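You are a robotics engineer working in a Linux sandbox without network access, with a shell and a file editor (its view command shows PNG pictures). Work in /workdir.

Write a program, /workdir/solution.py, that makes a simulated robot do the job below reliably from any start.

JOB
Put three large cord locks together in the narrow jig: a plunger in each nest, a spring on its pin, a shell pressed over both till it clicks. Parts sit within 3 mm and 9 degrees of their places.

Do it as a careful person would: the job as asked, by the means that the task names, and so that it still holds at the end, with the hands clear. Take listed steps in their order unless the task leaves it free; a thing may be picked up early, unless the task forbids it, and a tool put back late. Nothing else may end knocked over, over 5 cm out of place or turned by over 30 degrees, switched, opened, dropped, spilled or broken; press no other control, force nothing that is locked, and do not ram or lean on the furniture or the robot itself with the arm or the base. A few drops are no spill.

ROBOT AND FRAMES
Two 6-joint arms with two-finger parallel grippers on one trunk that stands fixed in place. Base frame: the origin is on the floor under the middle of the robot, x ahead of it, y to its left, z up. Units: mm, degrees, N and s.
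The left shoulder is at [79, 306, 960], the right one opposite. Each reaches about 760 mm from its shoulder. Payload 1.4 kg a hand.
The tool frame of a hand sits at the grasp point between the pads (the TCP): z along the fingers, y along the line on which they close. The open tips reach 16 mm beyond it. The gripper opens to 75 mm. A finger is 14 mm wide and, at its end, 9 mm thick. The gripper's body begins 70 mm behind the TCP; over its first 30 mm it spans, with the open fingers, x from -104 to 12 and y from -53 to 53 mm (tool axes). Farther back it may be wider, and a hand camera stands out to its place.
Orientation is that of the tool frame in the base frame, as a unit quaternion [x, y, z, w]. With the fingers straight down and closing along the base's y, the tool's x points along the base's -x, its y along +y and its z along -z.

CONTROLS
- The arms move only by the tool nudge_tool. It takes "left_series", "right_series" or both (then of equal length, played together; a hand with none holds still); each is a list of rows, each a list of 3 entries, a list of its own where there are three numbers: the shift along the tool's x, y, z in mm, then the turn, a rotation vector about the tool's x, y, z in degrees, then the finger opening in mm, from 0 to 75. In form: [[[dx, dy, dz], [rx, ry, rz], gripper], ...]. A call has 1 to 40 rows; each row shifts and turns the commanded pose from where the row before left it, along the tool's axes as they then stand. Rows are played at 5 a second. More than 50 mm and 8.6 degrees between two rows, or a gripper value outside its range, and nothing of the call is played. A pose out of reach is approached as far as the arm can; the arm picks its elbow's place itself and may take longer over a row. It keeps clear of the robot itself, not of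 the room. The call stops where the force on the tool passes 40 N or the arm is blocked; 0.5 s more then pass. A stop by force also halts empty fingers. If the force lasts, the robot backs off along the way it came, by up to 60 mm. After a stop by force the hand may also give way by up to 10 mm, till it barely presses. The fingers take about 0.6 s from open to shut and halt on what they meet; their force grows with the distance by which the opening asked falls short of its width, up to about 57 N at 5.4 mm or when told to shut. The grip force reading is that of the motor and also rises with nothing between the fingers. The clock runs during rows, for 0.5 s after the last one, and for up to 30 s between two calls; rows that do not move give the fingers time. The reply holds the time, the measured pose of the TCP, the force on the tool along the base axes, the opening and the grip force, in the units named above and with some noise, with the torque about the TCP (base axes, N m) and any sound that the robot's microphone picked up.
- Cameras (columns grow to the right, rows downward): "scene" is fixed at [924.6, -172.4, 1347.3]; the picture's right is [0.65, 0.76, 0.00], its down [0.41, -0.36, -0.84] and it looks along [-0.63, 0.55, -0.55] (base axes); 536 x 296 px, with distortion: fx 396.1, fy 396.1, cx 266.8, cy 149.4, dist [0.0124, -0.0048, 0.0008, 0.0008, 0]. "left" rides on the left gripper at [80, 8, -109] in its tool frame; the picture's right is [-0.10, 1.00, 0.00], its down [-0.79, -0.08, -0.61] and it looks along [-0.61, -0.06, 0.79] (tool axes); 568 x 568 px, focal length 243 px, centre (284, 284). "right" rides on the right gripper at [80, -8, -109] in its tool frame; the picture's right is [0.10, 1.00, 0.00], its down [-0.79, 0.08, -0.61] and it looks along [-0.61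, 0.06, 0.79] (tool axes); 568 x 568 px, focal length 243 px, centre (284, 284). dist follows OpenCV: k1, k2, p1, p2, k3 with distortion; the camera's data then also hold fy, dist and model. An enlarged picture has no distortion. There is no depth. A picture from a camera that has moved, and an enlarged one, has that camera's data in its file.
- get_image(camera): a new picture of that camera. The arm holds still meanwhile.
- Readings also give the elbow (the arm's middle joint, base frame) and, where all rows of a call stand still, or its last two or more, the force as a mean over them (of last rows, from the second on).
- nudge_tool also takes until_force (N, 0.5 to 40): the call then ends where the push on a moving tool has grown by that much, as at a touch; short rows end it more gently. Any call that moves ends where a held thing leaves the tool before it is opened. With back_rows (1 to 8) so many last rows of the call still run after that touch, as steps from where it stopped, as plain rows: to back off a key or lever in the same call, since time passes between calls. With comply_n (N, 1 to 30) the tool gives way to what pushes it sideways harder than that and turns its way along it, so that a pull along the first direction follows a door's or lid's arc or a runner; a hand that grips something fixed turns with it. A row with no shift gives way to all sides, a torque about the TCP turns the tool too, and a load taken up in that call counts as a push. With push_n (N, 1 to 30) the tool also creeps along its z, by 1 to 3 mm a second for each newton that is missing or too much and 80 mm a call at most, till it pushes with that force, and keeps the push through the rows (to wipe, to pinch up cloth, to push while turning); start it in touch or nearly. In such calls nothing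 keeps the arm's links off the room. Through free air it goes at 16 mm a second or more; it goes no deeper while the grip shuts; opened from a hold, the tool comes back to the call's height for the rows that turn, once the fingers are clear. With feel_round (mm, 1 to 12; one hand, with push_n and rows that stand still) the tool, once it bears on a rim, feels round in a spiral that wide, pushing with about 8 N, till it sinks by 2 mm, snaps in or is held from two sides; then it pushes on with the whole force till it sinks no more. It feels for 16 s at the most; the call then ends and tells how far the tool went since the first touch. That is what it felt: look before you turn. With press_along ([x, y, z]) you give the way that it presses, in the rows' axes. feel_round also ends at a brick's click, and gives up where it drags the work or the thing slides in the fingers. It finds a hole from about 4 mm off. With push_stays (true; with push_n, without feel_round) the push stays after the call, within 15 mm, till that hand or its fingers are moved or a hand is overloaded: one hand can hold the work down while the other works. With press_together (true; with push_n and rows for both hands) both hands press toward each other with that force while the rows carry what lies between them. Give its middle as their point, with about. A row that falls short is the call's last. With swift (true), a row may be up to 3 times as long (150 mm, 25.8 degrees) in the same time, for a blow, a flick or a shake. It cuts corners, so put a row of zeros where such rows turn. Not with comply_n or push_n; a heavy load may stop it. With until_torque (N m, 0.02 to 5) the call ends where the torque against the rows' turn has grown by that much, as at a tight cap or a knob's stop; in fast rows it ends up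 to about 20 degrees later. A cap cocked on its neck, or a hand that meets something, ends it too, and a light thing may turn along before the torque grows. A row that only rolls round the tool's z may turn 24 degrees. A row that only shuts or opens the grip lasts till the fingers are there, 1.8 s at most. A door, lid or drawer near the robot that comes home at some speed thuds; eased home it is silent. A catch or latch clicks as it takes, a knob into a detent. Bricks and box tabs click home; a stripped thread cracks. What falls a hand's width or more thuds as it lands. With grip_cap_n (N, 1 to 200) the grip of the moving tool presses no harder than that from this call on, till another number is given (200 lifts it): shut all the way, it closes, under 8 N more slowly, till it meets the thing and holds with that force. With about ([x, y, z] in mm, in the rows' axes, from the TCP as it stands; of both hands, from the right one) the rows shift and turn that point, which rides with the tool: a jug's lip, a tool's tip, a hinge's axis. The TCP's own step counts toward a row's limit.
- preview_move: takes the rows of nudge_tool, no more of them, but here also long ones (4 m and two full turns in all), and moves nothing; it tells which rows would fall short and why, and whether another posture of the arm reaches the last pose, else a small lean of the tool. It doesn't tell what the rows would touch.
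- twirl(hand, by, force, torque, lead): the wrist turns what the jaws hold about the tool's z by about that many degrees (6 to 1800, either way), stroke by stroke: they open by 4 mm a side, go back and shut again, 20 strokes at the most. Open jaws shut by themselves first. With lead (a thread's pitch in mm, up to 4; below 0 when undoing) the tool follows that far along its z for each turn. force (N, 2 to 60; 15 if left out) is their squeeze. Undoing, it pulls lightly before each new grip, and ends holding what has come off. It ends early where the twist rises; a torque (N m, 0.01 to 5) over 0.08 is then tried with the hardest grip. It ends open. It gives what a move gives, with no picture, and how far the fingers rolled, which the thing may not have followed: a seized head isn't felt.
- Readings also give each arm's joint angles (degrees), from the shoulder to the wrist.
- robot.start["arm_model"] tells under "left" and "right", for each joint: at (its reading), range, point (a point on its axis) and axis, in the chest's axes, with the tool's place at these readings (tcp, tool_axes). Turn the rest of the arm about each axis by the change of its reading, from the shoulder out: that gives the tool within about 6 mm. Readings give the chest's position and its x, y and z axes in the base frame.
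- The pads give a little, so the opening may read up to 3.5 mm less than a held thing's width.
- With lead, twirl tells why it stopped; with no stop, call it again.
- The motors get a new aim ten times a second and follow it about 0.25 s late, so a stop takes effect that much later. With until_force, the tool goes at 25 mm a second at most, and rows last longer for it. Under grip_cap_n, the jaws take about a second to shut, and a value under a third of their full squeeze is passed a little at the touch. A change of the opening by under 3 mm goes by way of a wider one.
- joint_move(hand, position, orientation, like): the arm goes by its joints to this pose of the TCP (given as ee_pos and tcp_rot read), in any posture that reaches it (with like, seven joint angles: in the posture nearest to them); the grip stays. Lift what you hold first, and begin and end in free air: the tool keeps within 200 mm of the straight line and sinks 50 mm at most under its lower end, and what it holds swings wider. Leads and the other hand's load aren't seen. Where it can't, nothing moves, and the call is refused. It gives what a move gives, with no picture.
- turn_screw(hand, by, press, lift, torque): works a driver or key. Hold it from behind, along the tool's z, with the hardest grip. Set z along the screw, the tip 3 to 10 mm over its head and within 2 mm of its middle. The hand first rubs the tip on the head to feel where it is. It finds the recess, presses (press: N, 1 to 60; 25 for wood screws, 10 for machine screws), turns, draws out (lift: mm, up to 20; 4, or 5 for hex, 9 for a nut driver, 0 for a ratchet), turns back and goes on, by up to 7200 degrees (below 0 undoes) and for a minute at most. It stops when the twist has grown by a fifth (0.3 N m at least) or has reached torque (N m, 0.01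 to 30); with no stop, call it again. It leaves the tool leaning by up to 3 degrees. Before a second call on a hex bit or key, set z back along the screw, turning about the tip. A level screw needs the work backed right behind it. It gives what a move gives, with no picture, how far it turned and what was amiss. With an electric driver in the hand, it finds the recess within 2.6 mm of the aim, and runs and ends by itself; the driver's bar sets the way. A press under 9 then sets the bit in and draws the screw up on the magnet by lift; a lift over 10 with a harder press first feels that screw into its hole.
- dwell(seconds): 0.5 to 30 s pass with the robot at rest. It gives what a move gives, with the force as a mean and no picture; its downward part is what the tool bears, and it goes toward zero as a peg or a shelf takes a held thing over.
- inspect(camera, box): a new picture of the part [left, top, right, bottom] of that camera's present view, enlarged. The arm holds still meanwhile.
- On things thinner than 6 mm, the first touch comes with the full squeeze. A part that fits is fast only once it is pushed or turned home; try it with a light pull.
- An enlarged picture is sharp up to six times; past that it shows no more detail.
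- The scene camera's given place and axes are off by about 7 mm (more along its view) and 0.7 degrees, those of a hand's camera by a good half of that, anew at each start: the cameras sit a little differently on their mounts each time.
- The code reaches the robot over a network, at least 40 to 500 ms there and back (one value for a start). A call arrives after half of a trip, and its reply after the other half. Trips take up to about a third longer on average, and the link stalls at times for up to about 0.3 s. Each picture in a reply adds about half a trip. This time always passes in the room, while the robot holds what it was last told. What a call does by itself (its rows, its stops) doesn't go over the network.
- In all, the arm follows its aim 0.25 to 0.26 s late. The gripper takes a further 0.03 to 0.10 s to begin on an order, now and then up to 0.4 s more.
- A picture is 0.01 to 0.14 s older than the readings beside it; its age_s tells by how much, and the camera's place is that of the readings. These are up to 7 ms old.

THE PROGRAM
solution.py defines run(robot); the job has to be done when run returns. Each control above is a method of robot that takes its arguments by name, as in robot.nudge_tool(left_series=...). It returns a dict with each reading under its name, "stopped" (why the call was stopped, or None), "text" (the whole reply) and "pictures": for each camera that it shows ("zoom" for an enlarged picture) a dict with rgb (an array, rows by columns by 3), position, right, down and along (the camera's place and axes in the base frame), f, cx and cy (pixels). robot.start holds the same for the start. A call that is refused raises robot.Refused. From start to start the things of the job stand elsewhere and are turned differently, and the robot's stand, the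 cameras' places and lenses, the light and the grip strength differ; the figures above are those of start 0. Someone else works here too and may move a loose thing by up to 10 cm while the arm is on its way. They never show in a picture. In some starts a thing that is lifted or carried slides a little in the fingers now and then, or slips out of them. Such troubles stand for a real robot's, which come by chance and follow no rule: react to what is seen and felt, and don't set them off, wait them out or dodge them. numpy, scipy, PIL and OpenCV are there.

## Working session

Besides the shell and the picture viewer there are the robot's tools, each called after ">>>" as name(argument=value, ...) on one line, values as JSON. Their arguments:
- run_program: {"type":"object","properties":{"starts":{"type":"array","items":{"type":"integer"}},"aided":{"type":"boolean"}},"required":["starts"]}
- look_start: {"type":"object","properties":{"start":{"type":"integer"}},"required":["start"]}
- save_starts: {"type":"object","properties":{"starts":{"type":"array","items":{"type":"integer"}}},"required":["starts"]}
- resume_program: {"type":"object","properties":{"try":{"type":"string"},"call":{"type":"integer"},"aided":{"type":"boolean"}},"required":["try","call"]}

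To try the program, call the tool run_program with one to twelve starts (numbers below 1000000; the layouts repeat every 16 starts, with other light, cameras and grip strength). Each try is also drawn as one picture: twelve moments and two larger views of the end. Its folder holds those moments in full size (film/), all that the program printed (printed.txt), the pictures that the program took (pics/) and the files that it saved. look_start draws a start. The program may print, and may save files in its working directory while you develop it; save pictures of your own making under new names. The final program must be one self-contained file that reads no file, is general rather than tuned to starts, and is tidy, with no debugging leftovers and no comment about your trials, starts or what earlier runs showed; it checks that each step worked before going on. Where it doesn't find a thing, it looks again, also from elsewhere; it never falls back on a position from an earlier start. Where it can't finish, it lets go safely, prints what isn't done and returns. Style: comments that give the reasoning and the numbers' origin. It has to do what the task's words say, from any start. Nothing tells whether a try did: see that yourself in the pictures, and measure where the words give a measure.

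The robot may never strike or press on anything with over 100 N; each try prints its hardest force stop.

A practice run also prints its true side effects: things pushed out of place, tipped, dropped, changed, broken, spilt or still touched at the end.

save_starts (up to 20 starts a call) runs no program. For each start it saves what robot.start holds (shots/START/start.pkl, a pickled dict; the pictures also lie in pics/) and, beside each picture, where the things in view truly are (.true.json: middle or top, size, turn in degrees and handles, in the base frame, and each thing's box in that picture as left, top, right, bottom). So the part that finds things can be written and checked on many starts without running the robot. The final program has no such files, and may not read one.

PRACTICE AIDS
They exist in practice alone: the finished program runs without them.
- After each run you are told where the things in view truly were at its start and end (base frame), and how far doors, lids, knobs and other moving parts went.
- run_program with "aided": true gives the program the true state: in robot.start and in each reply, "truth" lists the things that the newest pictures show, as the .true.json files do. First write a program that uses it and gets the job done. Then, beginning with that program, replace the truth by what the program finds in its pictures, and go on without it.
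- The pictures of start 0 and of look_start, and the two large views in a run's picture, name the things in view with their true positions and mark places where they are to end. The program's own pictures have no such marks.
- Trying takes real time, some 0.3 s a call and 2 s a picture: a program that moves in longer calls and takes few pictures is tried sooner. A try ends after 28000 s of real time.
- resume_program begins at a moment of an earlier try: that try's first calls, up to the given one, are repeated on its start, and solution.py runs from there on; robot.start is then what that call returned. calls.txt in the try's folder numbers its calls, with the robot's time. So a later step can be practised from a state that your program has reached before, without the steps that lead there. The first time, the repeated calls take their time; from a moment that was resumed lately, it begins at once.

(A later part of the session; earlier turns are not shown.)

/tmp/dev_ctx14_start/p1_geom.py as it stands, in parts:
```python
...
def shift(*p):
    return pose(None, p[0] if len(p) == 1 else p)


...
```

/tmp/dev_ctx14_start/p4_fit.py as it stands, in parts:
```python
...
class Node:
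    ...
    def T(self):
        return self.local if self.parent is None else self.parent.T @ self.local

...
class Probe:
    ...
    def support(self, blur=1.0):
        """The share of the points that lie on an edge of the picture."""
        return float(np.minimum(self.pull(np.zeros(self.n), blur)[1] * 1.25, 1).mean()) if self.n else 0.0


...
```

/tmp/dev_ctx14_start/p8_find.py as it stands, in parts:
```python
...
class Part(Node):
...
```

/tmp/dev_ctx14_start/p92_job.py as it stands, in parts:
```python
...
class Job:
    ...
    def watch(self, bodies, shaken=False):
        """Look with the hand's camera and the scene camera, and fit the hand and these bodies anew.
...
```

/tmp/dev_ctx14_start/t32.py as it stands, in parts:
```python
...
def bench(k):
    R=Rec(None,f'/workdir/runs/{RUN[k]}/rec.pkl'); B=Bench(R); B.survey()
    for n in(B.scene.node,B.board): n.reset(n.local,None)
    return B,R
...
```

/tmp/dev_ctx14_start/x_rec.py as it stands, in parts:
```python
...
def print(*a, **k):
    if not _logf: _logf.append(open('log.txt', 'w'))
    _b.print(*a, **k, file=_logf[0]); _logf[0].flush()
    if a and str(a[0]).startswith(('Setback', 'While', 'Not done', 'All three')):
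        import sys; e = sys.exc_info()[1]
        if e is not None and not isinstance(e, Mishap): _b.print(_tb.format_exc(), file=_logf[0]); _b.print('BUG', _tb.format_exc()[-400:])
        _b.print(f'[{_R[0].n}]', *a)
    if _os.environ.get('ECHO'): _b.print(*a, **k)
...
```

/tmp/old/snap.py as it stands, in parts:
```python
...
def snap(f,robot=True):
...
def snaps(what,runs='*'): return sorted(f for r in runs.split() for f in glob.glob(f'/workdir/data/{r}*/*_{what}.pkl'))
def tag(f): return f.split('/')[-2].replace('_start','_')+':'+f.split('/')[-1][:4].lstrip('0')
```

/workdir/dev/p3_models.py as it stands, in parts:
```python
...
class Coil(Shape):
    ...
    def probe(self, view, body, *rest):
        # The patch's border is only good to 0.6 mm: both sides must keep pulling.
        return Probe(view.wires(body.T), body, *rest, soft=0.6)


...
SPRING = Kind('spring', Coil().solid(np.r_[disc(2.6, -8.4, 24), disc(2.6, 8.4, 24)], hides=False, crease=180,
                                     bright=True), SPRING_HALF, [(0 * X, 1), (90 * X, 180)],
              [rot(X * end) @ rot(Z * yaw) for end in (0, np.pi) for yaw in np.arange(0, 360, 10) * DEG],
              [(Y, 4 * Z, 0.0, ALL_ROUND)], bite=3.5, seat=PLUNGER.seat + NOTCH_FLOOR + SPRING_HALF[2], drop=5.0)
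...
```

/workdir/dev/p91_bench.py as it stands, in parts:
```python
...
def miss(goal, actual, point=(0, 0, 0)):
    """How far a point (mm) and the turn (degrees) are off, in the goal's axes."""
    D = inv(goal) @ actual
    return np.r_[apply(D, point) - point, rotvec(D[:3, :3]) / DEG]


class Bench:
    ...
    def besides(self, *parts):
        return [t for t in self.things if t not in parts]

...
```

```bash
cd /workdir/dev; cat p3_models.py; sed -n 1,250p p8_find.py
```

```text
# ----------------------------------------------------------------------------
# The things. All sizes were measured from enlarged pictures.
# A part's frame: origin in its middle, x along its length, z up as it sits in the jig.
# The jig's and the board's: origin on the table, x along the length.
# ----------------------------------------------------------------------------
TABLE = 740.0
NEST_PITCH, NEST_FLOOR, NEST_RIM, NEST_HALF = 68.5, 17.8, 24.65, (19.7, 7.4)
BOARD_TOP = 8.65
PLUNGER_HALF = np.array([15.33, 3.12, 11.4])
SHELL_HALF = np.array([20.83, 6.48, 14.04])
SPRING_HALF = np.array([2.6, 2.6, 8.4])
NOTCH_FLOOR, PIN_TIP = 3.34, 12.95
MOUTH = 15.8, 3.5
FINGER_TIP = 16.0


def rectangle(a, b, z, x=0.0):
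    return [[x - a, -b, z], [x + a, -b, z], [x + a, b, z], [x - a, b, z], [x - a, -b, z]]


def oval(a, b, power, y, count=40):
    t = (np.arange(count) + 0.5) * 2 * np.pi / count
    r = (np.abs(np.cos(t)) ** power + np.abs(np.sin(t)) ** power) ** (-1 / power)
    return np.c_[a * r * np.cos(t), np.full(count, y), b * r * np.sin(t)]


def hole(x, y, z, radius):
    t = np.linspace(0, 2 * np.pi, 17)
    return np.c_[x + radius * np.cos(t), np.full(17, y), z + radius * np.sin(t)]


def disc(radius, z, count=12, x=0.0, y=0.0):
    t = np.arange(count) * 2 * np.pi / count
    return np.c_[x + radius * np.cos(t), y + radius * np.sin(t), np.full(count, z)]


def slab(a, b, z, bevel):
    """A box whose upper and upright edges are bevelled."""
    return np.r_[box(a - bevel, b, (z[0], z[1] - bevel)), box(a, b - bevel, (z[0], z[1] - bevel)),
                 box(a - bevel, b - bevel, z)]


def jig_shape(detail=True):
    """Without detail it serves for pictures that are too coarse to show the bevels."""
    shape = Shape().solid(slab(105.7, 26.17, (0, NEST_FLOOR), 1.1), crease=30) if detail else Shape().solid(
        box(105.3, 26.0, (0, NEST_FLOOR)))
    # The foot of the bar lies in its own soft shadow, which would pull the fit outward.
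    shape.cuts = [([-106, -27, -1], [106, 27, 0.5])]
    for side in (-1, 1):
        shape.solid(box((side * 105.3, side * 127.9), 12.05, (0, 4.0)))
    (a, b), (a1, b1), (a2, b2), throat = NEST_HALF, (17.0, 4.63), (15.8, 3.41), 23.1
    for x in NEST_PITCH * np.arange(-1, 2):
        shape.solid(box((x - a, x + a), b, (NEST_FLOOR, NEST_RIM)), hides=not detail)
        if detail:
            shape.line(rectangle(a1, b1, NEST_RIM, x), Z).line(rectangle(a2, b2, throat, x), Z)
            for low, high in (((a, (b2, b)), (a, (b1, b))), (((a2, a), b), ((a1, a), b))):
                wall = np.r_[box(*low, (NEST_FLOOR, throat)), box(*high, (NEST_FLOOR, NEST_RIM))]
                for side in (-1, 1):
                    shape.solid(wall * [side, side, 1] + x * X, edges=False)
    return shape


# The board's holders as boxes: for shells, springs and plungers.
BOARD_HOLDERS = [((x - a, x + a), (y - b, y + b), (BOARD_TOP, top)) for x in (-75.4, 0, 75.4)
                 for a, y, b, top in ((14.45, 46.45, 2.9, 31.05), (1.2, 2.0, 1.2, 16.15), (18.8, -43.7, 5.8, 14.65))]


def board_shape():
    shape = Shape().solid(box(110, 64, (0.65, BOARD_TOP)))
    for (x, y, (low, top)), pocket in zip(BOARD_HOLDERS[::3], BOARD_HOLDERS[2::3]):
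        inset = np.array([1.5, -1.5])
        shape.solid(np.r_[box(x, y, (low, top - 1.5)), box(x + inset, y + inset, (low, top))], crease=25)
        shape.solid(box(*pocket))
    return shape


def plunger_shape():
    a, h, b = PLUNGER_HALF
    notch = 3.36
    shape = Shape().solid(np.concatenate([oval(a - inset, b - inset, 5.2, side * y, 48) for side in (-1, 1)
                                          for y, inset in ((h, 0.58), (h - 0.58, 0))]),
                          crease=180, bright=True, hides=False)
    shape.cuts = [([-notch + 0.1, -5, 10], [notch - 0.1, -1.6, 12]), ([-notch + 0.1, 1.6, 10], [notch - 0.1, 5, 12])]
    shape.solid(box(a - 2, h - 0.1, (2 - b, NOTCH_FLOOR)), edges=False)
    for side in (-1, 1):
        shape.solid(np.r_[box((side * notch, side * 10), h - 0.1, (2 - b, b - 0.4)),
                          box((side * notch, side * (a - 1)), h - 0.1, (4 - b, b - 4))], edges=False)
        y = side * h
        shape.line(hole(-8.71, y, 4.24, 3.83), side * Y).line(hole(8.71, y, 4.24, 3.83), side * Y)
        shape.line([[-notch, y, b - 0.5], [-notch, y, NOTCH_FLOOR], [notch, y, NOTCH_FLOOR],
                    [notch, y, b - 0.5]], side * Y)
        shape.line([[side * notch, 0.5 - h, b], [side * notch, h - 0.5, b]], Z)
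    return shape.solid(np.r_[disc(1.37, NOTCH_FLOOR), disc(1.37, 10.9), disc(0.58, PIN_TIP)], crease=180)


def shell_shape():
    a, h, b = SHELL_HALF
    rings = ((h, 2.94), (5.44, 0.94), (3.48, 0))
    shape = Shape().solid(np.concatenate([oval(a - inset, b - inset, 2.63, side * y)
                                          for side in (-1, 1) for y, inset in rings]), crease=180, bright=True)
    for side in (-1, 1):
        y = side * h
        shape.line(hole(-8.73, y, 0, 3.68), side * Y, 0).line(hole(8.73, y, 0, 3.68), side * Y, 0)
        shape.line([[-0.9, y, -3.55], [0.9, y, -3.55], [0.9, y, 2.6], [-0.9, y, 2.6], [-0.9, y, -3.55]],
                   side * Y, 0)
    # The mouth follows the rounded underside.
    x = np.linspace(-MOUTH[0], MOUTH[0], 9)
    lip = np.c_[x, np.full(9, MOUTH[1]), -b * (1 - np.abs(x / a) ** 2.63) ** (1 / 2.63)]
    rim = np.r_[lip, lip[::-1] * [1, -1, 1], lip[:1]]
    for ends in zip(rim, rim[1:]):
        shape.line(ends, np.mean(ends, 0) * [0.035, 0.04, 0] - Z, 0)
    return shape


# A finger's cross-sections in the tool frame, y counted from the pad's face.
FINGER = np.array([[(5.4, 3.7, -50), (7.2, 22.9, -50), (-63.1, 23.2, -50), (-63.8, 4.7, -50)],
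                   [(4.0, 0.5, -12.8), (6.8, 7.65, -12.8), (-30.1, 7.8, -12.8), (-29.8, 0.67, -12.8)],
                   [(5.2, 0, 16), (5.95, 2.76, 16), (-5.0, 2.3, 16), (-5.2, -0.13, 16)]])


def finger_shape(width):
    shape = Shape()
    for side in (-1, 1):
        root, knee, tip = (FINGER + Y * width / 2) * [1, side, 1]
        shape.solid(np.r_[root, knee], crease=180).solid(np.r_[knee, tip], crease=180)
    shape.cuts = [([-200, -200, -200], [200, 200, -25]), ([-200, -200, -13.2], [200, 200, -12.4])]
    return shape


def hand_shape(width):
    """The fingers with the gripper's body behind them, for what they hide."""
    shape = finger_shape(width)
    # Grey on the grey jig, a fit that is one edge off still has two thirds of its points on edges.
    shape.least = 0.7
    for side in (-1, 1):
        shape.solid(box((-91, 9), side * (width / 2 + np.array([0, 23.5])), (-68, -49.5)), edges=False)
    return shape.solid(box((-93, 9), 35, (-83, -68)), edges=False).solid(
        np.r_[disc(32, -83, x=-44), disc(36, -260, x=-44)], edges=False)


class Coil(Shape):
    """A spring has no outline of its own: it is fitted as a cylinder to the patch of its wires."""

    def probe(self, view, body, *rest):
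        # The patch's border is only good to 0.6 mm: both sides must keep pulling.
        return Probe(view.wires(body.T), body, *rest, soft=0.6)


def leaflet_shape():
    """An A3 sheet that leans back by 30 degrees on a stand."""
    sheet = [[-210, -96.5, 0], [-210, 55, 264], [210, 55, 264], [210, -96.5, 0], [-210, -96.5, 0]]
    return Shape().solid(np.r_[sheet, box(210, 96.5, (0, 0))], edges=False).line(sheet, [0, -0.87, 0.5], 0)


def block(x, y, z):
    return Shape().solid(box(x, y, z), edges=False)


JIG, JIG_PLAIN, BOARD, LEAFLET = jig_shape(), jig_shape(False), board_shape(), leaflet_shape()
# The jig is screwed to the bench, so the bench's own things are given in the jig's frame:
# the mat, the part of it that belongs to this job, the sideboard and the next work place.
MAT = (-700, 280), (-320, 400)
WORK = (-310, 280), (-309, 200)
SIDEBOARD = (290, 800), (-97, 900), (0, 306)
NEXT_PLACE = (-700, -315), (-320, 100), (0, 45)
NEXT_LEAFLET = shift(-487, 192, 0)
# The robot's cross bar and mast, in the base frame.
CROSS_BAR = (-165, 165), (-430, 430), (785, 850)
MAST = (-35, 35), (-35, 35), (850, 1600)


class Kind:
    """A kind of part.

    rests: how it can lie on a level surface: the turn from upright, and the yaws that differ.
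    twins: the turns that leave it looking the same.
    grips: the axis that the fingers close along, the point that they aim at, a cost, and the turns round the axis.
    bite: how far the fingertips reach beyond that point.
    seat: the height of its middle over the table when it is in its place.
    drop: how far above that place it is let go.
    """

    def __init__(self, name, shape, half, rests, twins, grips, bite, seat, drop=0.0):
        self.name, self.shape, self.half, self.grips = name, shape, half, grips
        self.rests = [(rot(turn * DEG), span * DEG) for turn, span in rests]
        self.twins = np.array([pose(R) for R in twins])
        self.bite, self.seat, self.drop = bite, seat, drop

    def height(self, R):
        """Of its middle over the surface that it rests on."""
        return float(-(self.shape.corners @ R[2]).min())


HALF_TURN = [np.eye(3), rot(Z * np.pi)]
ALL_ROUND = np.arange(0, 360, 3)
# At the end of its reach the hand must lean by about 55 degrees, and holds a part by its near corner.
REACHING = np.arange(117, 135, 1)
PLUNGER = Kind('plunger', plunger_shape(), PLUNGER_HALF, [(0 * X, 180), (90 * X, 360), (90 * Y, 360)], HALF_TURN,
               [(Y, 5.5 * Z, 0.0, ALL_ROUND), (X, 3 * Z, 1.5, ALL_ROUND), (Y, 8 * Z - 10.5 * X, 3.0, REACHING)]
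               + [(Y, 7.5 * Z + a * 8 * X, 1.5, ALL_ROUND) for a in (-1, 1)]
               + [(a * Z, b * 8.5 * X, 4.0, ALL_ROUND) for a in (-1, 1) for b in (-1, 1)],
               bite=4.0, seat=NEST_FLOOR + PLUNGER_HALF[2] + 0.6)
SPRING = Kind('spring', Coil().solid(np.r_[disc(2.6, -8.4, 24), disc(2.6, 8.4, 24)], hides=False, crease=180,
                                     bright=True), SPRING_HALF, [(0 * X, 1), (90 * X, 180)],
              [rot(X * end) @ rot(Z * yaw) for end in (0, np.pi) for yaw in np.arange(0, 360, 10) * DEG],
              [(Y, 4 * Z, 0.0, ALL_ROUND)], bite=3.5, seat=PLUNGER.seat + NOTCH_FLOOR + SPRING_HALF[2], drop=5.0)
SHELL = Kind('shell', shell_shape(), SHELL_HALF, [(0 * X, 180), (90 * X, 360)], HALF_TURN,
             [(Y, 3 * Z, 0.0, ALL_ROUND), (X, 0 * Z, 1.5, ALL_ROUND), (Y, 6 * Z - 9 * X, 3.0, REACHING)]
             + [(a * Z, 0 * Z, 2.0, ALL_ROUND) for a in (-1, 1)],
             bite=6.0, seat=PLUNGER.seat + 9.6)
KINDS = PLUNGER, SPRING, SHELL


# ----------------------------------------------------------------------------
# Finding the board and the jig.
# ----------------------------------------------------------------------------
def slab_guesses(view, inner, outer, z, half, count):
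    """Poses on the table of a rectangle, z high, that has the colour `inner` with `outer` round it."""
    cell, reach = 5.0, 130
    steps = np.arange(-reach, reach + 1) * cell
    guesses, scores = [], []
    size = (2 * np.round(np.array(half) / cell) + 1).astype(int)
    for yaw in np.arange(0, 180, 4) * DEG:
        # Squares round the middle of the arms' common reach, along the rectangle's own axes.
        points = apply(pose(rot(Z * yaw), [450, 0, z]), grid(steps, steps, [0.0])).reshape(len(steps), -1, 3)
        uv = view.project(points)
        a, b = (view.sample(m, uv) * view.inside(uv) for m in (inner, outer))
        within, around = ([cv2.boxFilter(m, -1, tuple(int(n) for n in s[::-1]), normalize=False) for m in (a, b)]
                          for s in (size, size + 6))
        rim = np.prod(size + 6) - np.prod(size)
        score = within[0] / np.prod(size) + (0.5 * (around[1] - within[1]) - (around[0] - within[0])) / rim
        for i, j in zip(*np.nonzero((score == cv2.dilate(score, np.ones((9, 9)))) & (score > 0.3))):
            guesses.append([*points[i, j, :2], yaw / DEG * 2])
            scores.append(score[i, j])
    if not guesses:
        return []
    guesses = np.array(guesses)
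    return [pose(rot(Z * guesses[k, 2] / 2 * DEG), [*guesses[k, :2], 0])
            for k in peaks(guesses, np.array(scores), 30, count)]


def slide_fit(view, body, span, span_deg, others=()):
    """Search round a body's pose on its level with the camera held still, then fit it. Returns its support."""
    view, start, cov = view.frozen(), body.T, spread([20, 20, 0.01], [0.01, 0.01, 10])
    # Over more than about 35 mm the body's looks change too much for one search.
    count, results = int(span / 36) + 1, [(0.0, start)]
    for x, y in grid(*[(2 * np.arange(count) + 1 - count) * span / count] * 2):
        body.reset(shift(x, y, 0) @ start, cov)
        probe, first, reach = Probe(view, body, others, 2, 3.0), body.T, 1.15 * span / count
        if probe.n < max(0.25 * probe.whole, 20):
            continue
        centre = first[:3, 3]
        step = max(1.5 / view.scale(centre), reach / 12)
        moves = grid(*[np.arange(-reach, reach + 0.1, step)] * 2, np.linspace(-span_deg, span_deg, 13) * DEG)
        R = Rotation.from_rotvec(moves[:, 2:] * Z).as_matrix().transpose(0, 2, 1)
        pick = np.linspace(0, probe.n - 1, 120).astype(int)
        scores = view.match((probe.points[pick] - centre) @ R + centre + (moves * [1, 1, 0])[:, None],
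                            probe.directions[pick] @ R, max(1, round(0.7 * step * view.scale(centre))))
        for k in peaks(moves * [1, 1, 100], scores, 2.5 * step, 3):
            body.reset(nudged(first, np.r_[moves[k, :2], 0, 0, 0, moves[k, 2]]), cov)
            results.append((mean_support(fit([(view, body)], others, (2.5, 1.5, 1), 4.0)), body.T))
    support, T = max(results, key=lambda r: r[0])
    body.reset(T, cov)
    return support


# ----------------------------------------------------------------------------
# Finding the parts.
# ----------------------------------------------------------------------------
class Part(Node):
    def __init__(self, kind, T, cov, parent=None):
        super().__init__(T, kind.shape, cov, parent)
        self.kind = kind
        self.nest = None                      # its number, once the part is in one
        self.home = False                     # it sits there as it should
        self.clicked = False
        self.doubt = 0.0                      # a cost that lets other parts go first

    def turned(self, by):
        """A copy, turned about its own axes."""
        part = copy.copy(self)
        part.local, part.prior = self.local @ pose(rot(by)), self.prior @ pose(rot(by))
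        return part


def lying_spread(kind, R, mm, deg):
    """How a resting part may differ from a guess: only an upright shell can rock, in its own plane."""
    cov = spread([mm, mm, 0.3], [0.5, 0.5, 0.01 if kind is SPRING and abs(R[2, 2]) > 0.5 else deg])
    if kind is SHELL and abs(R[2, 1]) < 0.5:
        cov[3:, 3:] += np.outer(R[:, 1], R[:, 1]) * (6 * DEG) ** 2
    return cov


def coverage(view, part, mask, others):
    """The mean of a mask over the part's visible bulk, and in a band round its outline."""
    points = apply(part.T, part.shape.corners[:, None] * np.array([0.45, 0.8])[:, None]).reshape(-1, 3)
    points = points[view.inside(view.project(points)) & ~view.blocked(points, others, part)]
    if len(points) < 12:
        return 0.0, 0.0
    hull = cv2.convexHull(view.project(apply(part.T, part.shape.corners)).astype(np.float32))[:, 0]
    band = hull + unit(hull - hull.mean(0)) * 3 * view.scale(part.T[:3, 3])
    return tuple(float(view.sample(mask, p[None]).mean()) for p in (view.project(points), band))


def judge(view, part, others):
    """How well a view bears a part out: as a share, and as mm of edge seen beyond what chance gives.

    The share is None if the view shows too little of the part.
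    """
    probe = part.shape.probe(view, part, others, 4, 3.0)
    if probe.n < max(0.3 * probe.whole, 10) or not view.inside(view.project(apply(part.T, part.shape.corners))).all():
        return None, 0.0
    scale = view.scale(part.T[:3, 3])
    if part.kind is SPRING:
        inside, around = coverage(view, part, probe.view.tone[..., 0] / 100, others)
        share = probe.support() * np.clip((inside - around) / 0.45, 0, 1)
    else:
        share = probe.support(max(1.0, 0.17 * scale))
    return share, (share - 0.55) * probe.n * max(3.0 / scale, 0.25)


def guess_poses(view, spot, kind):
    """Slide a kind's outline round a spot in all its resting poses: the best (score, turn, pixel)."""
    eye, pixel = view.cam.T[:3, 3], view.project(spot)
    reach = max(0.8 * kind.half.max(), 9) * view.scale(spot)
    step = max(reach / 13, 1.5)
    shifts, guesses = grid(*[np.arange(-reach, reach, step)] * 2), []
    for rest, span in kind.rests:
        yaws, scores, middles = np.arange(0, span, 12 * DEG), [], []
        for yaw in yaws:
            T = pose(rot(Z * yaw) @ rest, spot)
            points, directions, _ = kind.shape.samples(apply(inv(T), eye), kind.half.max() / 6)
            points = apply(T, points)
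            uv = view.project(points)
            across = unit(view.project(points + directions @ T[:3, :3].T) - uv)[:, ::-1] * [1, -1]
            seen = view.wires(T) if kind is SPRING else view
            score = seen.agreement(uv + shifts[:, None], across, max(round(0.7 * step), 1))
            scores.append(score.max())
            middles.append(pixel + shifts[score.argmax()])
        guesses += [(scores[k], rot(Z * yaws[k]) @ rest, middles[k])
                    for k in peaks(yaws[:, None], np.array(scores), 30 * DEG, 4 if span > 4 else 2)]
    return [g for g in guesses if g[0] > 0.65 * max(g[0] for g in guesses)]


def identify(views, spot, kinds, levels, others, hint=None):
    """The part of these kinds that best explains the views round a spot, or None. The first view leads.

    levels(point, margin, lying) gives the heights of the surfaces that a part may rest on near a point.
    `hint` is the part that was last known to be there.
    """
    view, best, most = views[0], None, -5.0
    blurs = np.array([1.2, 0.7, 0.4]) * np.clip(view.scale(spot), 2.5, 4)
    guesses = [(kind, *guess) for kind in kinds for guess in guess_poses(view, spot, kind)]
    guesses = [g for g in guesses if g[1] > 0.5 * max(g[1] for g in guesses)]
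    if hint:
        plumb = hint.T[:3, np.abs(hint.T[2, :3]).argmax()]
        guesses.append((hint.kind, 1, swing(plumb, Z * np.sign(plumb[2])) @ hint.T[:3, :3], view.project(spot)))
    for kind, _, R, middle in guesses:
        for level in levels(spot, 18):
            T = pose(R, view.on_level(middle, level + kind.height(R)))
            if level not in levels(T[:3, 3], 3, R[2, 2] < 0.5):
                continue
            part = Part(kind, T, lying_spread(kind, R, 3, 10))
            pairs = [(v, part) for v in views]
            restore = remember(n for n in free_nodes(pairs) if n is not part)
            fit(pairs, others, blurs, 3.0)
            # A shell's outline is the same either way up: only its mouth and its slits tell.
            for trial in [part, part.turned(Y * np.pi)] if kind is SHELL else [part]:
                shares, lengths = zip(*(judge(v, trial, others) for v in views))
                # Most parts stand upright: it takes 6 mm more of edge to believe otherwise.
                evidence = sum(lengths) - 6 * (trial.T[2, 2] < 0.5)
                if (shares[0] or 0) > 0.66 and evidence > most:
                    best, most, trial.doubt = trial, evidence, 12 * max(0.9 - shares[0], 0)
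            restore()
    return best


def borrows(part, other, view):
    """Whether a part overlaps another or is mostly behind it: then it may only have borrowed that one's edges."""
    bulk = apply(part.T, np.concatenate([part.shape.corners * share for share in (0.1, 0.4, 0.7)]))
    return outside(prism_round(other), bulk).min() < 0 or hidden(
        apply(part.T, part.shape.corners), view.cam.T[:3, 3], [other], 1.0).mean() > 0.5


def find_parts(view, allowed, levels, known, furniture):
    """The parts in a view beside the known ones. allowed(points) tells where on the table they may be."""
    view, found = view.frozen(), []
    scale = view.scale(view.on_level(view.size / 2, TABLE))
    white = cv2.morphologyEx(view.white, cv2.MORPH_OPEN, round_kernel(2 * scale))
    wiry = view.ripple(round_kernel(0.9 * scale)) * (1 - cv2.dilate(white, round_kernel(1.5 * scale)))
    for mask, size, kinds in ((white, 4, (PLUNGER, SHELL)), (wiry, 2, (SPRING,))):
        mask = cv2.GaussianBlur(mask, (0, 0), size * scale)
        pixels = np.argwhere(mask[::3, ::3] > 0.3)[:, ::-1] * 3
        spots = view.on_level(pixels, TABLE + 1)
        keep = allowed(spots)
        keep[keep] = ~view.blocked(spots[keep])
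        pixels = pixels[keep]

        def unexplained(part):
            hull = cv2.convexHull(view.project(apply(part.T, part.shape.corners)).astype(np.float32))
            return np.array([cv2.pointPolygonTest(hull, p, True) < -2.5 * scale for p in pixels.tolist()], bool)

        for part in (*known, *found):
            pixels = pixels[unexplained(part)]
        for _ in range(30):
            if not len(pixels):
                break
            pixel = pixels[mask[pixels[:, 1], pixels[:, 0]].argmax()]
            spot, others = view.on_level(pixel, TABLE + 12), [*furniture, *known, *found]
            part = identify([view.crop(spot, 38)], spot, kinds, levels, others)
            pixels = pixels[np.linalg.norm(pixels - pixel, axis=1) > 3.5 * size * scale]
            if (part and allowed(part.T[None, :3, 3])[0] and not any(borrows(part, p, view) for p in (*known, *found))
                    and (part.kind is SPRING or coverage(view, part, view.white, others)[0] > 0.13)):
                found.append(part)
                pixels = pixels[unexplained(part)]
    return found


def seek_in_plane(views, kind, T, frame, span, span_deg, others):
    """Find a part that may have slid and turned from T in the x-z plane of a frame, as between the pads.

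    Returns the share of it that the views bear out, and its pose.
    """
    views, axes = [v.frozen() for v in views], np.kron(np.eye(2), frame[:3, :3])
    cov = axes @ spread([2, 0.5, 2], [2, 6, 2]) @ axes.T
    steps = np.linspace(-span, span, 2 * int(span) + 1)
    moves, turns = grid(steps, [0.0], steps) @ frame[:3, :3].T, np.arange(-span_deg, span_deg + 1, 6.0)
    scores = np.zeros((len(turns), len(moves)))
    for row, turn in zip(scores, turns):
        trial = Part(kind, screw(frame[:3, 1], T[:3, 3], turn * DEG) @ T, cov)
        for probe in (kind.shape.probe(v, trial, others, 2, 6.0) for v in views):
            if probe.n >= 10:
                row += probe.view.match(probe.points + moves[:, None], probe.directions,
                                        max(round(0.5 * probe.view.scale(T[:3, 3])), 1))
    guesses = np.c_[np.repeat(turns, len(moves)), np.tile(moves, (len(turns), 1))]
    best, most = (0.0, T), -np.inf
    for turn, *move in guesses[peaks(guesses, scores.ravel(), np.array([10, 2.5, 2.5, 2.5]), 5)]:
        trial = Part(kind, shift(move) @ screw(frame[:3, 1], T[:3, 3], turn * DEG) @ T, cov)
        fit([(v, trial) for v in views], others, (4, 2, 1), 4.0)
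        shares, lengths = zip(*(judge(v, trial, others) for v in views))
        if sum(lengths) > most:
            best, most = (next((s for s in shares if s is not None), 0.0), trial.T), sum(lengths)
    return best


def spring_shows(view, plunger, others):
    """Whether a spring stands on a plunger's pin; None if the view cannot tell.

    An empty notch looks much like wires, so only the spring's top counts. That stands clear of
    the notch in a view from 38 degrees off the plumb line or more.
    """
    side = np.cross(plunger.T[:3, 2], unit(plunger.T[:3, 3] - view.cam.T[:3, 3]))
    axis = apply(plunger.T, np.linspace(PIN_TIP + 2.5, NOTCH_FLOOR + 2 * SPRING_HALF[2] - 0.5, 9)[:, None] * Z)
    if view.blocked(axis, others).mean() > 0.3 or norm(side) < np.sin(38 * DEG):
        return None
    points = axis + np.array([-1.5, 0, 1.5, -7, -6, 6, 7])[:, None, None] * unit(side)
    wires = view.sample(view.wires(plunger.T).tone[..., 0], view.project(points)).mean(1) / 100
    return bool(wires[:3].mean() - wires[3:].mean() > 0.3)
```

```bash
cd /workdir/dev; sleep 45; pgrep -af dump.py; ls /workdir/data/037_start34/*_watch.pkl | tail -12; ls /workdir/data/037_start33/*_watch.pkl | tail -22 | xargs -n1 basename | tr '\n' ' '; ls /workdir/data/036_start39/*_watch.pkl | wc -l; ls /workdir/data/035_start41/*_watch.pkl | wc -l; cat tools.py
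```

```text
/workdir/data/037_start34/0232_watch.pkl
/workdir/data/037_start34/0236_watch.pkl
/workdir/data/037_start34/0239_watch.pkl
/workdir/data/037_start34/0253_watch.pkl
/workdir/data/037_start34/0256_watch.pkl
/workdir/data/037_start34/0260_watch.pkl
/workdir/data/037_start34/0264_watch.pkl
/workdir/data/037_start34/0267_watch.pkl
/workdir/data/037_start34/0274_watch.pkl
/workdir/data/037_start34/0278_watch.pkl
/workdir/data/037_start34/0284_watch.pkl
/workdir/data/037_start34/0287_watch.pkl
0102_watch.pkl 0106_watch.pkl 0109_watch.pkl 0112_watch.pkl 0117_watch.pkl 0120_watch.pkl 0124_watch.pkl 0131_watch.pkl 0140_watch.pkl 0145_watch.pkl 0148_watch.pkl 0152_watch.pkl 0155_watch.pkl 0158_watch.pkl 0162_watch.pkl 0165_watch.pkl 0170_watch.pkl 0175_watch.pkl 0178_watch.pkl 0182_watch.pkl 0185_watch.pkl 0198_watch.pkl 62
23
import json,glob,pickle,os,sys
from PIL import Image
def loadpic(run,n,cam=None):
    if isinstance(run,str) and run.startswith('shots'): f=f'/workdir/{run}/pics/000_{cam}.png'
    else: f=sorted(glob.glob(f'/workdir/runs/{run}*/pics/{n:03d}_{cam or "*"}.png'))[0]
    p=json.load(open(f[:-4]+'.json')); p['rgb']=np.array(Image.open(f).convert('RGB')); return p
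def draw(view,bodies,up=1,gamma=0.7,step=5,crop=None):
    im=(255*(view.rgb/255.)**gamma).astype(np.uint8); im=cv2.resize(im,None,fx=up,fy=up,interpolation=cv2.INTER_CUBIC)
    for b in bodies:
        p=b.shape.probe(view,b,bodies,4,step)
        if not p.n: continue
        s=p.pull(np.zeros(p.n),1.0)[1]
        for (u,v),k in zip(p.uv,s):
            cv2.circle(im,(int(round(((u+.5)*up-.5)*8)),int(round(((v+.5)*up-.5)*8))),6,(255,255,0) if k>.5 else (255,0,0),-1,cv2.LINE_AA,3)
    if crop is not None: im=im[crop[1]*up:crop[3]*up,crop[0]*up:crop[2]*up]
    return im
def sheet(ims,cols=3,out='/workdir/pics/m.png',size=None):
    if size: ims=[cv2.resize(i,(size,int(size*i.shape[0]/i.shape[1])),interpolation=cv2.INTER_AREA) for i in ims]
    w=max(i.shape[1] for i in ims); h=max(i.shape[0] for i in ims)
    W=np.zeros((h*((len(ims)+cols-1)//cols),w*min(cols,len(ims)),3),np.uint8)
    for k,i in enumerate(ims):
        if i.ndim==2: i=np.dstack([i]*3)
        W[(k//cols)*h:(k//cols)*h+i.shape[0],(k%cols)*w:(k%cols)*w+i.shape[1]]=i
    Image.fromarray(W).save(out)
np.set_printoptions(precision=2,suppress=True,linewidth=170)
from scipy.spatial import cKDTree
def calib(pairs,P,free,blurs=(4,3,2,1.5,1,1),others=(),sig=2.0,verbose=True):
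    """bodies have .make(P)->Shape"""
    bodies=list({id(b):b for b in [b for _,b in pairs]+list(others)}.values())
    nodes=list({id(n):n for v,b in pairs for n in (v.cam,b) if n.info is not None}.values())
    slot={id(n):slice(6*k,6*k+6) for k,n in enumerate(nodes)}; N=6*len(nodes); size=N+len(free); P0=dict(P)
    for blur in blurs:
        makers={b.make for b in bodies}
        base={m:m(P) for m in makers}
        for b in bodies: b.shape=base[b.make]
        eps=0.05
        pert={m:[m(dict(P,**{k:P[k]+eps})) for k in free] for m in makers}
        probes=[p for p in (Probe(v,b,bodies,2.5*blur+2,4) for v,b in pairs) if p.n]
        H0,g0,rows=np.zeros((size,size)),np.zeros(size),[]
        for n in nodes: H0[slot[id(n)],slot[id(n)]]=n.info; g0[slot[id(n)]]=n.info@gap(n.prior,n.T)
        for k,name in enumerate(free): H0[N+k,N+k]=1/sig**2; g0[N+k]=(P0[name]-P[name])/sig**2
        for p in probes:
            J=np.zeros((p.n,size))
            for n,part in((p.body,p.by_body),(p.view.cam,p.by_cam)):
                if n.info is not None: J[:,slot[id(n)]]=part
            bi=inv(p.body.T); eye=apply(bi,p.view.cam.T[:3,3]); loc=apply(bi,p.points); pl=p.by_body[:,:3]@p.body.T[:3,:3]
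            for k,s in enumerate(pert[p.body.make]):
                if s.edges.shape==p.body.shape.edges.shape and np.allclose(s.edges,p.body.shape.edges): continue
                a,b,n0,n1=s.edges.transpose(1,0,2); sight=unit(eye-(a+b)/2); f0,f1=(n0*sight).sum(1),(n1*sight).sum(1)
                seen=(f0*f1<0)|(s.sharp&(np.minimum(f0,f1)>0.1)); a=a[seen]; d=b[seen]-a
                t=np.clip(((loc[:,None]-a)*d).sum(2)/(d*d).sum(1),0,1); q=a+t[...,None]*d-loc[:,None]
                dist=np.linalg.norm(q,axis=2); j=dist.argmin(1); q=q[np.arange(p.n),j]
                J[:,N+k]=np.where(dist.min(1)<1.5,np.clip((q*pl).sum(1)/eps,-3*np.linalg.norm(pl,axis=1),3*np.linalg.norm(pl,axis=1)),0)
            rows.append(J)
        d=np.zeros(size)
        for _ in range(8):
            H,g=H0.copy(),g0.copy()
            for p,J in zip(probes,rows):
                t,s=p.pull(J@d,blur); JW=J.T*(s/max(2.,blur)**2); H+=JW@J; g+=JW@t
            d=np.linalg.solve(H,g)
        for n in nodes: n.T=nudged(n.T,d[slot[id(n)]])
        for k,name in enumerate(free): P[name]+=d[N+k]
    sd=np.sqrt(np.diag(np.linalg.inv(H)))[N:]
    for b in bodies: b.shape=b.make(P)
    if verbose:
        print(' '.join(f'{k}={P[k]:.2f}({s:.2f})' for k,s in zip(free,sd)))
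        print('support',[round(Probe(v,b,bodies,4).support(),2) for v,b in pairs])
def body(make,P,T,**k):
    b=Node(T,make(P),**k); b.make=make; return b
def showgap(A,B):
    d=gap(A,B); return f'{d[:3].round(1)} {(d[3:]/DEG).round(2)}'
def loadlog(run):
    return pickle.load(open(glob.glob(f'/workdir/runs/{run}*/log.pkl')[0],'rb'))
def pic_of(l): return list(l[4]['pictures'].values())[0]
def loadrec(run):
    L=[]
    for fn in sorted(glob.glob(glob.glob(f'/workdir/runs/{run}*/rec.pkl')[0]+'*'),key=lambda s:(len(s),s)):
        f=open(fn,'rb')
        while f.peek(1): L.append(pickle.load(f))
    return L[0],L[1:]
def plot(series,title='',w=520,h=380,lines=False):
    im=np.full((h,w,3),255,np.uint8); xs=np.concatenate([s[0] for s in series]); ys=np.concatenate([s[1] for s in series])
    x0,x1,y0,y1=xs.min(),xs.max()+1e-9,ys.min(),ys.max()+1e-9
    P=lambda x,y:(int(45+(x-x0)/(x1-x0)*(w-60)),int(h-25-(y-y0)/(y1-y0)*(h-50)))
    def ticks(a,b):
        s=10**np.floor(np.log10((b-a)/4)); s*=[k for k in(1,2,5,10) if (b-a)/(s*k)<9][0]; return np.arange(np.ceil(a/s),b/s)*s
    for t in ticks(x0,x1): cv2.line(im,P(t,y0),P(t,y1),(220,220,220)); cv2.putText(im,f'{t:.3g}',(P(t,y0)[0]-10,h-8),0,.38,(0,0,0))
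    for t in ticks(y0,y1): cv2.line(im,P(x0,t),P(x1,t),(220,220,220)); cv2.putText(im,f'{t:.3g}',(2,P(x0,t)[1]+4),0,.38,(0,0,0))
    for s,c in zip(series,[(220,0,0),(0,150,0),(0,0,220),(0,0,0),(200,0,200),(0,170,170)]*9):
        p=[P(x,y) for x,y in zip(*s)]
        for a in p: cv2.circle(im,a,2,c,-1)
        if lines: cv2.polylines(im,[np.array(p)],False,c)
    cv2.putText(im,title,(50,15),0,.5,(0,0,0)); return im
JT=[(462,466,0),(586,145,-45),(551,180,-45),(551,39,-45),(621,39,-45),(657,74,-45),(586,3,-45),(566,-62,-90),(551,110,-45),(621,180,-45),(586,3,-45),(462,416,0),(616,88,-90),(462,416,0),(462,416,0),(586,3,-45)]
def jig_true(k): x,y,a=JT[k%16]; return pose(rot(Z*a*DEG),[x,y,740])
def shot(k): return pickle.load(open(f'/workdir/shots/{k}/start.pkl','rb'))
def truth(k):
    out={}
    for c in('scene','left','right'):
        for t in json.load(open(f'/workdir/shots/{k}/pics/000_{c}.true.json'))['things']: out[(t['name'],tuple(t.get('centre',t.get('top',()))))]=t
    return list(out.values())
def wire(im,view,T,shape,up=1,col=(255,0,255)):
    for a,b,_,_ in shape.edges:
        p=apply(T,a+(b-a)*np.linspace(0,1,30)[:,None]); p=p[apply(inv(view.cam.T),p)[:,2]>20]
        if len(p)>1: cv2.polylines(im,[(((view.project(p)+.5)*up-.5).clip(-1e4,1e4)*8).astype(np.int32)],False,col,1,cv2.LINE_AA,3)
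```

```bash
cd /workdir/dev; cat > w1.py <<'EOF'
from snap import *
for f in snaps('watch',sys.argv[1]):
    job,a,k=snap(f,False)
    if job.held is None or job.held.kind is not SPRING or job.held not in a[0] or job.hold is None: continue
    job,a,k=snap(f); held=job.held; was=miss(job.hold,held.local)[2]; hold=job.hold
    got=[]
    loc=Bench.locate
    def l(s,arm,views,*r,**kk): got[:]=views; return loc(s,arm,views,*r,**kk)
    Bench.locate=l
    try: job.watch(*a,**k)
    except Mishap as e: print(e)
    Bench.locate=loc
    now=miss(hold,held.local)[2]; side=held.local
    out=[]
    for v in got:
        row=[]
        for z in range(-8,9):
            t=Part(SPRING,job.arm.tool.T@side@shift(0,0,z-now),None)
            p=SPRING.shape.probe(v,t,job.bench.besides(held),4,4.0)
            row.append(f'{min(p.support()*100,99):2.0f}' if p.n>=10 else '--')
        out.append(' '.join(row))
    print(tag(f),'S' if len(a)>1 and a[1] else ' ',f'{was:5.1f} {now:5.1f} |',' | '.join(out),flush=True)
EOF
export OMP_NUM_THREADS=1; (timeout 500 python w1.py "037_start34 037_start33" > /tmp/w1a.txt 2>&1 &) ; timeout 500 python w1.py "036_start39 035_start41" > /tmp/w1b.txt 2>&1; sleep 5; cat /tmp/w1a.txt /tmp/w1b.txt
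```

```text
037_33:102 S   0.0   0.7 | 25 27 30 33 34 34 42 73 99 99 83 53 31 18 -- 10  7 |  6  9 18 -- -- -- -- -- -- -- -- -- -- -- -- -- --
037_33:106 S   0.7   0.8 | 47 52 61 72 72 64 60 70 80 76 77 67 52 26  3  1 16 | 47 48 57 58 57 56 -- -- -- -- -- -- -- -- -- -- --
037_33:109     0.8   0.2 | 51 53 61 59 63 65 71 84 95 85 74 69 50 17 12 37 55 | -- -- 80 83 88 82 -- -- -- -- -- -- -- -- -- -- --
037_33:112     0.2   0.3 | 52 52 56 53 55 60 64 84 96 84 73 63 52  7  8 33 49 | -- 78 78 79 85 76 -- -- -- -- -- -- -- -- -- -- --
037_33:117     0.3   0.3 | 61 60 57 64 59 63 67 85 95 90 84 68 47  6 11 32 45 | 78 77 84 85 80 86 -- -- -- -- -- -- -- -- -- -- --
037_33:124     0.3   0.4 | 59 55 54 58 55 59 66 80 92 85 85 69 45  3  9 33 48 | 80 83 81 78 76 -- -- -- -- -- -- -- -- -- -- -- --
037_33:131     0.4   0.6 | 53 58 51 58 57 59 52 77 94 84 85 66 42  5  8 17 41 | -- 89 78 78 72 -- -- -- -- -- -- -- -- -- -- -- --
037_33:140     0.6   0.5 | 55 53 58 57 59 58 54 75 92 87 77 71 44  9 -- 21 45 | -- 83 80 72 80 -- -- -- -- -- -- -- -- -- -- -- --
037_33:145     0.5   0.4 | 55 63 57 61 60 64 59 82 91 81 72 55 30 11 12 13 39 | 85 73 77 73 65 -- -- -- -- -- -- -- -- -- -- -- --
037_33:152     0.4   0.4 | 56 54 51 63 65 66 64 86 95 90 82 62 45 12 15 28 46 | 79 82 89 79 81 86 -- -- -- -- -- -- -- -- -- -- --
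037_33:155     0.4   0.3 | 55 54 53 65 70 70 69 87 95 88 67 36 32 16 19 29 42 | 82 77 82 81 81 79 -- -- -- -- -- -- -- -- -- -- --
037_33:162     0.3   0.2 | 58 58 56 62 60 65 68 87 93 84 80 60 47  7  9 34 44 | 79 74 85 87 86 79 -- -- -- -- -- -- -- -- -- -- --
037_33:170     0.2   0.6 | 55 60 60 60 62 60 52 78 99 99 78 59 37  5  5 16 41 | 88 85 76 65 -- -- -- -- -- -- -- -- -- -- -- -- --
037_33:175     0.6   0.4 | 66 64 58 58 57 60 60 83 96 83 85 66 46  6  6 35 50 | 81 76 73 69 71 71 -- -- -- -- -- -- -- -- -- -- --
037_33:182     0.4   1.9 | 57 58 56 56 49 57 60 73 85 78 84 75 48  9 15 29 48 | 73 83 82 76 73 -- -- -- -- -- -- -- -- -- -- -- --
037_34:80 S   0.0   0.8 | 34 35 37 41 44 47 52 75 98 99 90 60 38 27  8  0  0 | 48 46 61 59 63 -- -- -- -- -- -- -- -- -- -- -- --
037_34:84 S   0.8  -0.0 | 59 55 53 55 59 66 82 91 97 90 79 71 62 52 46 35 40 | 77 75 73 80 88 89 79 -- -- -- -- -- -- -- -- -- --
037_34:87    -0.0   0.2 | 70 70 73 75 71 71 73 82 77 76 67 58 34 27 22 21 34 | 72 77 88 84 84 85 94 99 -- -- -- -- -- -- -- -- --
035_41:92 S   0.0   0.4 | 33 36 36 40 43 44 53 86 99 98 80 55 41 30 14 -- -- | 40 43 46 49 -- -- -- -- -- -- -- -- -- -- -- -- --
035_41:96 S   0.4   0.3 | 45 40 39 40 43 53 66 89 99 97 73 53 41 29  4 -- -- | 66 72 73 70 69 73 -- -- -- -- -- -- -- -- -- -- --
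035_41:99     0.4  -0.0 | 81 82 81 84 84 83 82 85 80 81 71 56 41 31 16  0  0 | 72 82 78 86 -- -- -- -- -- -- -- -- -- -- -- -- --
035_41:102    -0.0  -0.3 | 83 86 86 82 83 87 86 91 91 83 68 56 46 33 20 --  0 | 76 -- 81 -- -- -- -- -- -- -- -- -- -- -- -- -- --
035_41:106    -0.4   0.4 | 76 77 72 73 77 80 76 85 84 84 70 56 45 25 11  0 -- | 84 88 81 -- -- -- -- -- -- -- -- -- -- -- -- -- --
035_41:112     0.4  -0.4 | 80 85 86 86 81 81 88 95 89 81 62 49 41 26  6  0  3 | 67 75 73 -- -- -- -- -- -- -- -- -- -- -- -- -- --
036_39:105 S   0.0   1.0 | 28 32 31 37 37 41 46 56 90 99 91 61 43 29 -- -- -- | 35 37 39 43 46 47 50 58 89 -- -- -- -- -- -- -- --
036_39:109 S   1.0   1.0 | 28 31 33 37 36 41 46 58 91 99 89 61 53 36 -- -- -- | 73 82 80 78 82 95 92 83 76 77 -- -- -- -- -- -- --
036_39:112     0.8   0.4 | 65 63 65 69 79 79 76 82 84 87 69 48 49 34 -- -- -- | 97 92 94 92 92 88 84 88 85 73 -- -- -- -- -- -- --
036_39:116     0.4   0.6 | 64 65 67 70 76 72 66 81 87 90 83 64 60 50 -- -- -- | 83 78 77 74 68 84 82 73 87 76 -- -- -- -- -- -- --
036_39:327 S   0.0   0.8 | 16 17 16 18 22 20 22 34 72 86 76 33 21 -- -- -- -- | 50 51 52 55 57 65 68 85 99 96 75 55 -- -- -- -- --
036_39:331 S   0.9   1.5 | 33 26 25 29 29 35 37 43 75 98 91 89 56 22 -- -- -- | 53 55 48 60 54 56 68 74 89 -- -- -- -- -- -- -- --
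036_39:334     1.3   0.3 | 58 56 55 53 54 57 66 76 86 83 53 36 13  6 -- -- -- | 93 94 93 94 98 97 91 89 88 -- -- -- -- -- -- -- --
036_39:338     0.3   0.7 | 53 50 59 67 67 68 64 64 76 80 54 40 18  8 -- -- -- | 76 74 86 76 80 85 74 91 93 -- -- -- -- -- -- -- --
```

```bash
sleep 20; grep 037_34 /tmp/w1a.txt; tail -n +14 /tmp/w1b.txt; pgrep -af w1.py
```

```text
037_34:80 S   0.0   0.8 | 34 35 37 41 44 47 52 75 98 99 90 60 38 27  8  0  0 | 48 46 61 59 63 -- -- -- -- -- -- -- -- -- -- -- --
037_34:84 S   0.8  -0.0 | 59 55 53 55 59 66 82 91 97 90 79 71 62 52 46 35 40 | 77 75 73 80 88 89 79 -- -- -- -- -- -- -- -- -- --
037_34:87    -0.0   0.2 | 70 70 73 75 71 71 73 82 77 76 67 58 34 27 22 21 34 | 72 77 88 84 84 85 94 99 -- -- -- -- -- -- -- -- --
037_34:94     0.2   0.5 | 67 69 71 72 77 76 72 69 68 67 65 62 43 41 28 23 37 | 78 83 80 87 84 80 84 87 -- -- -- -- -- -- -- -- --
037_34:260 S   0.0   2.9 | 20 19 22 22 24 25 30 33 35 45 92 99 86 25 16 27 52 | 35 39 39 42 42 44 -- -- -- -- -- -- -- -- -- -- --
037_34:264 S   2.9   0.9 | 41 49 55 58 52 50 38 44 64 69 65 53 35  8  0  0  0 | 70 82 80 82 74 84 96 -- -- -- -- -- -- -- -- -- --
037_34:267     0.9   2.5 | 57 56 57 65 61 54 59 63 63 72 93 94 65 16 17  3 14 | 92 94 96 87 83 78 84 -- -- -- -- -- -- -- -- -- --
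037_34:274     2.5  -2.7 | 63 65 69 67 66 68 67 60 48 52 47 40 23 19 27 33 21 | 85 83 88 87 81 89 87 -- -- -- -- -- -- -- -- -- --
037_34:278    -2.7   1.1 | 78 76 72 72 68 68 65 55 76 82 76 54 43 30 24 -- 45 | 84 83 78 85 77 76 75 88 -- -- -- -- -- -- -- -- --
037_34:284     1.1  -0.7 | 80 79 82 85 82 76 72 78 75 64 68 97 92 67 55 25 -- | 78 77 81 86 83 77 86 -- -- -- -- -- -- -- -- -- --
036_39:338     0.3   0.7 | 53 50 59 67 67 68 64 64 76 80 54 40 18  8 -- -- -- | 76 74 86 76 80 85 74 91 93 -- -- -- -- -- -- -- --
```

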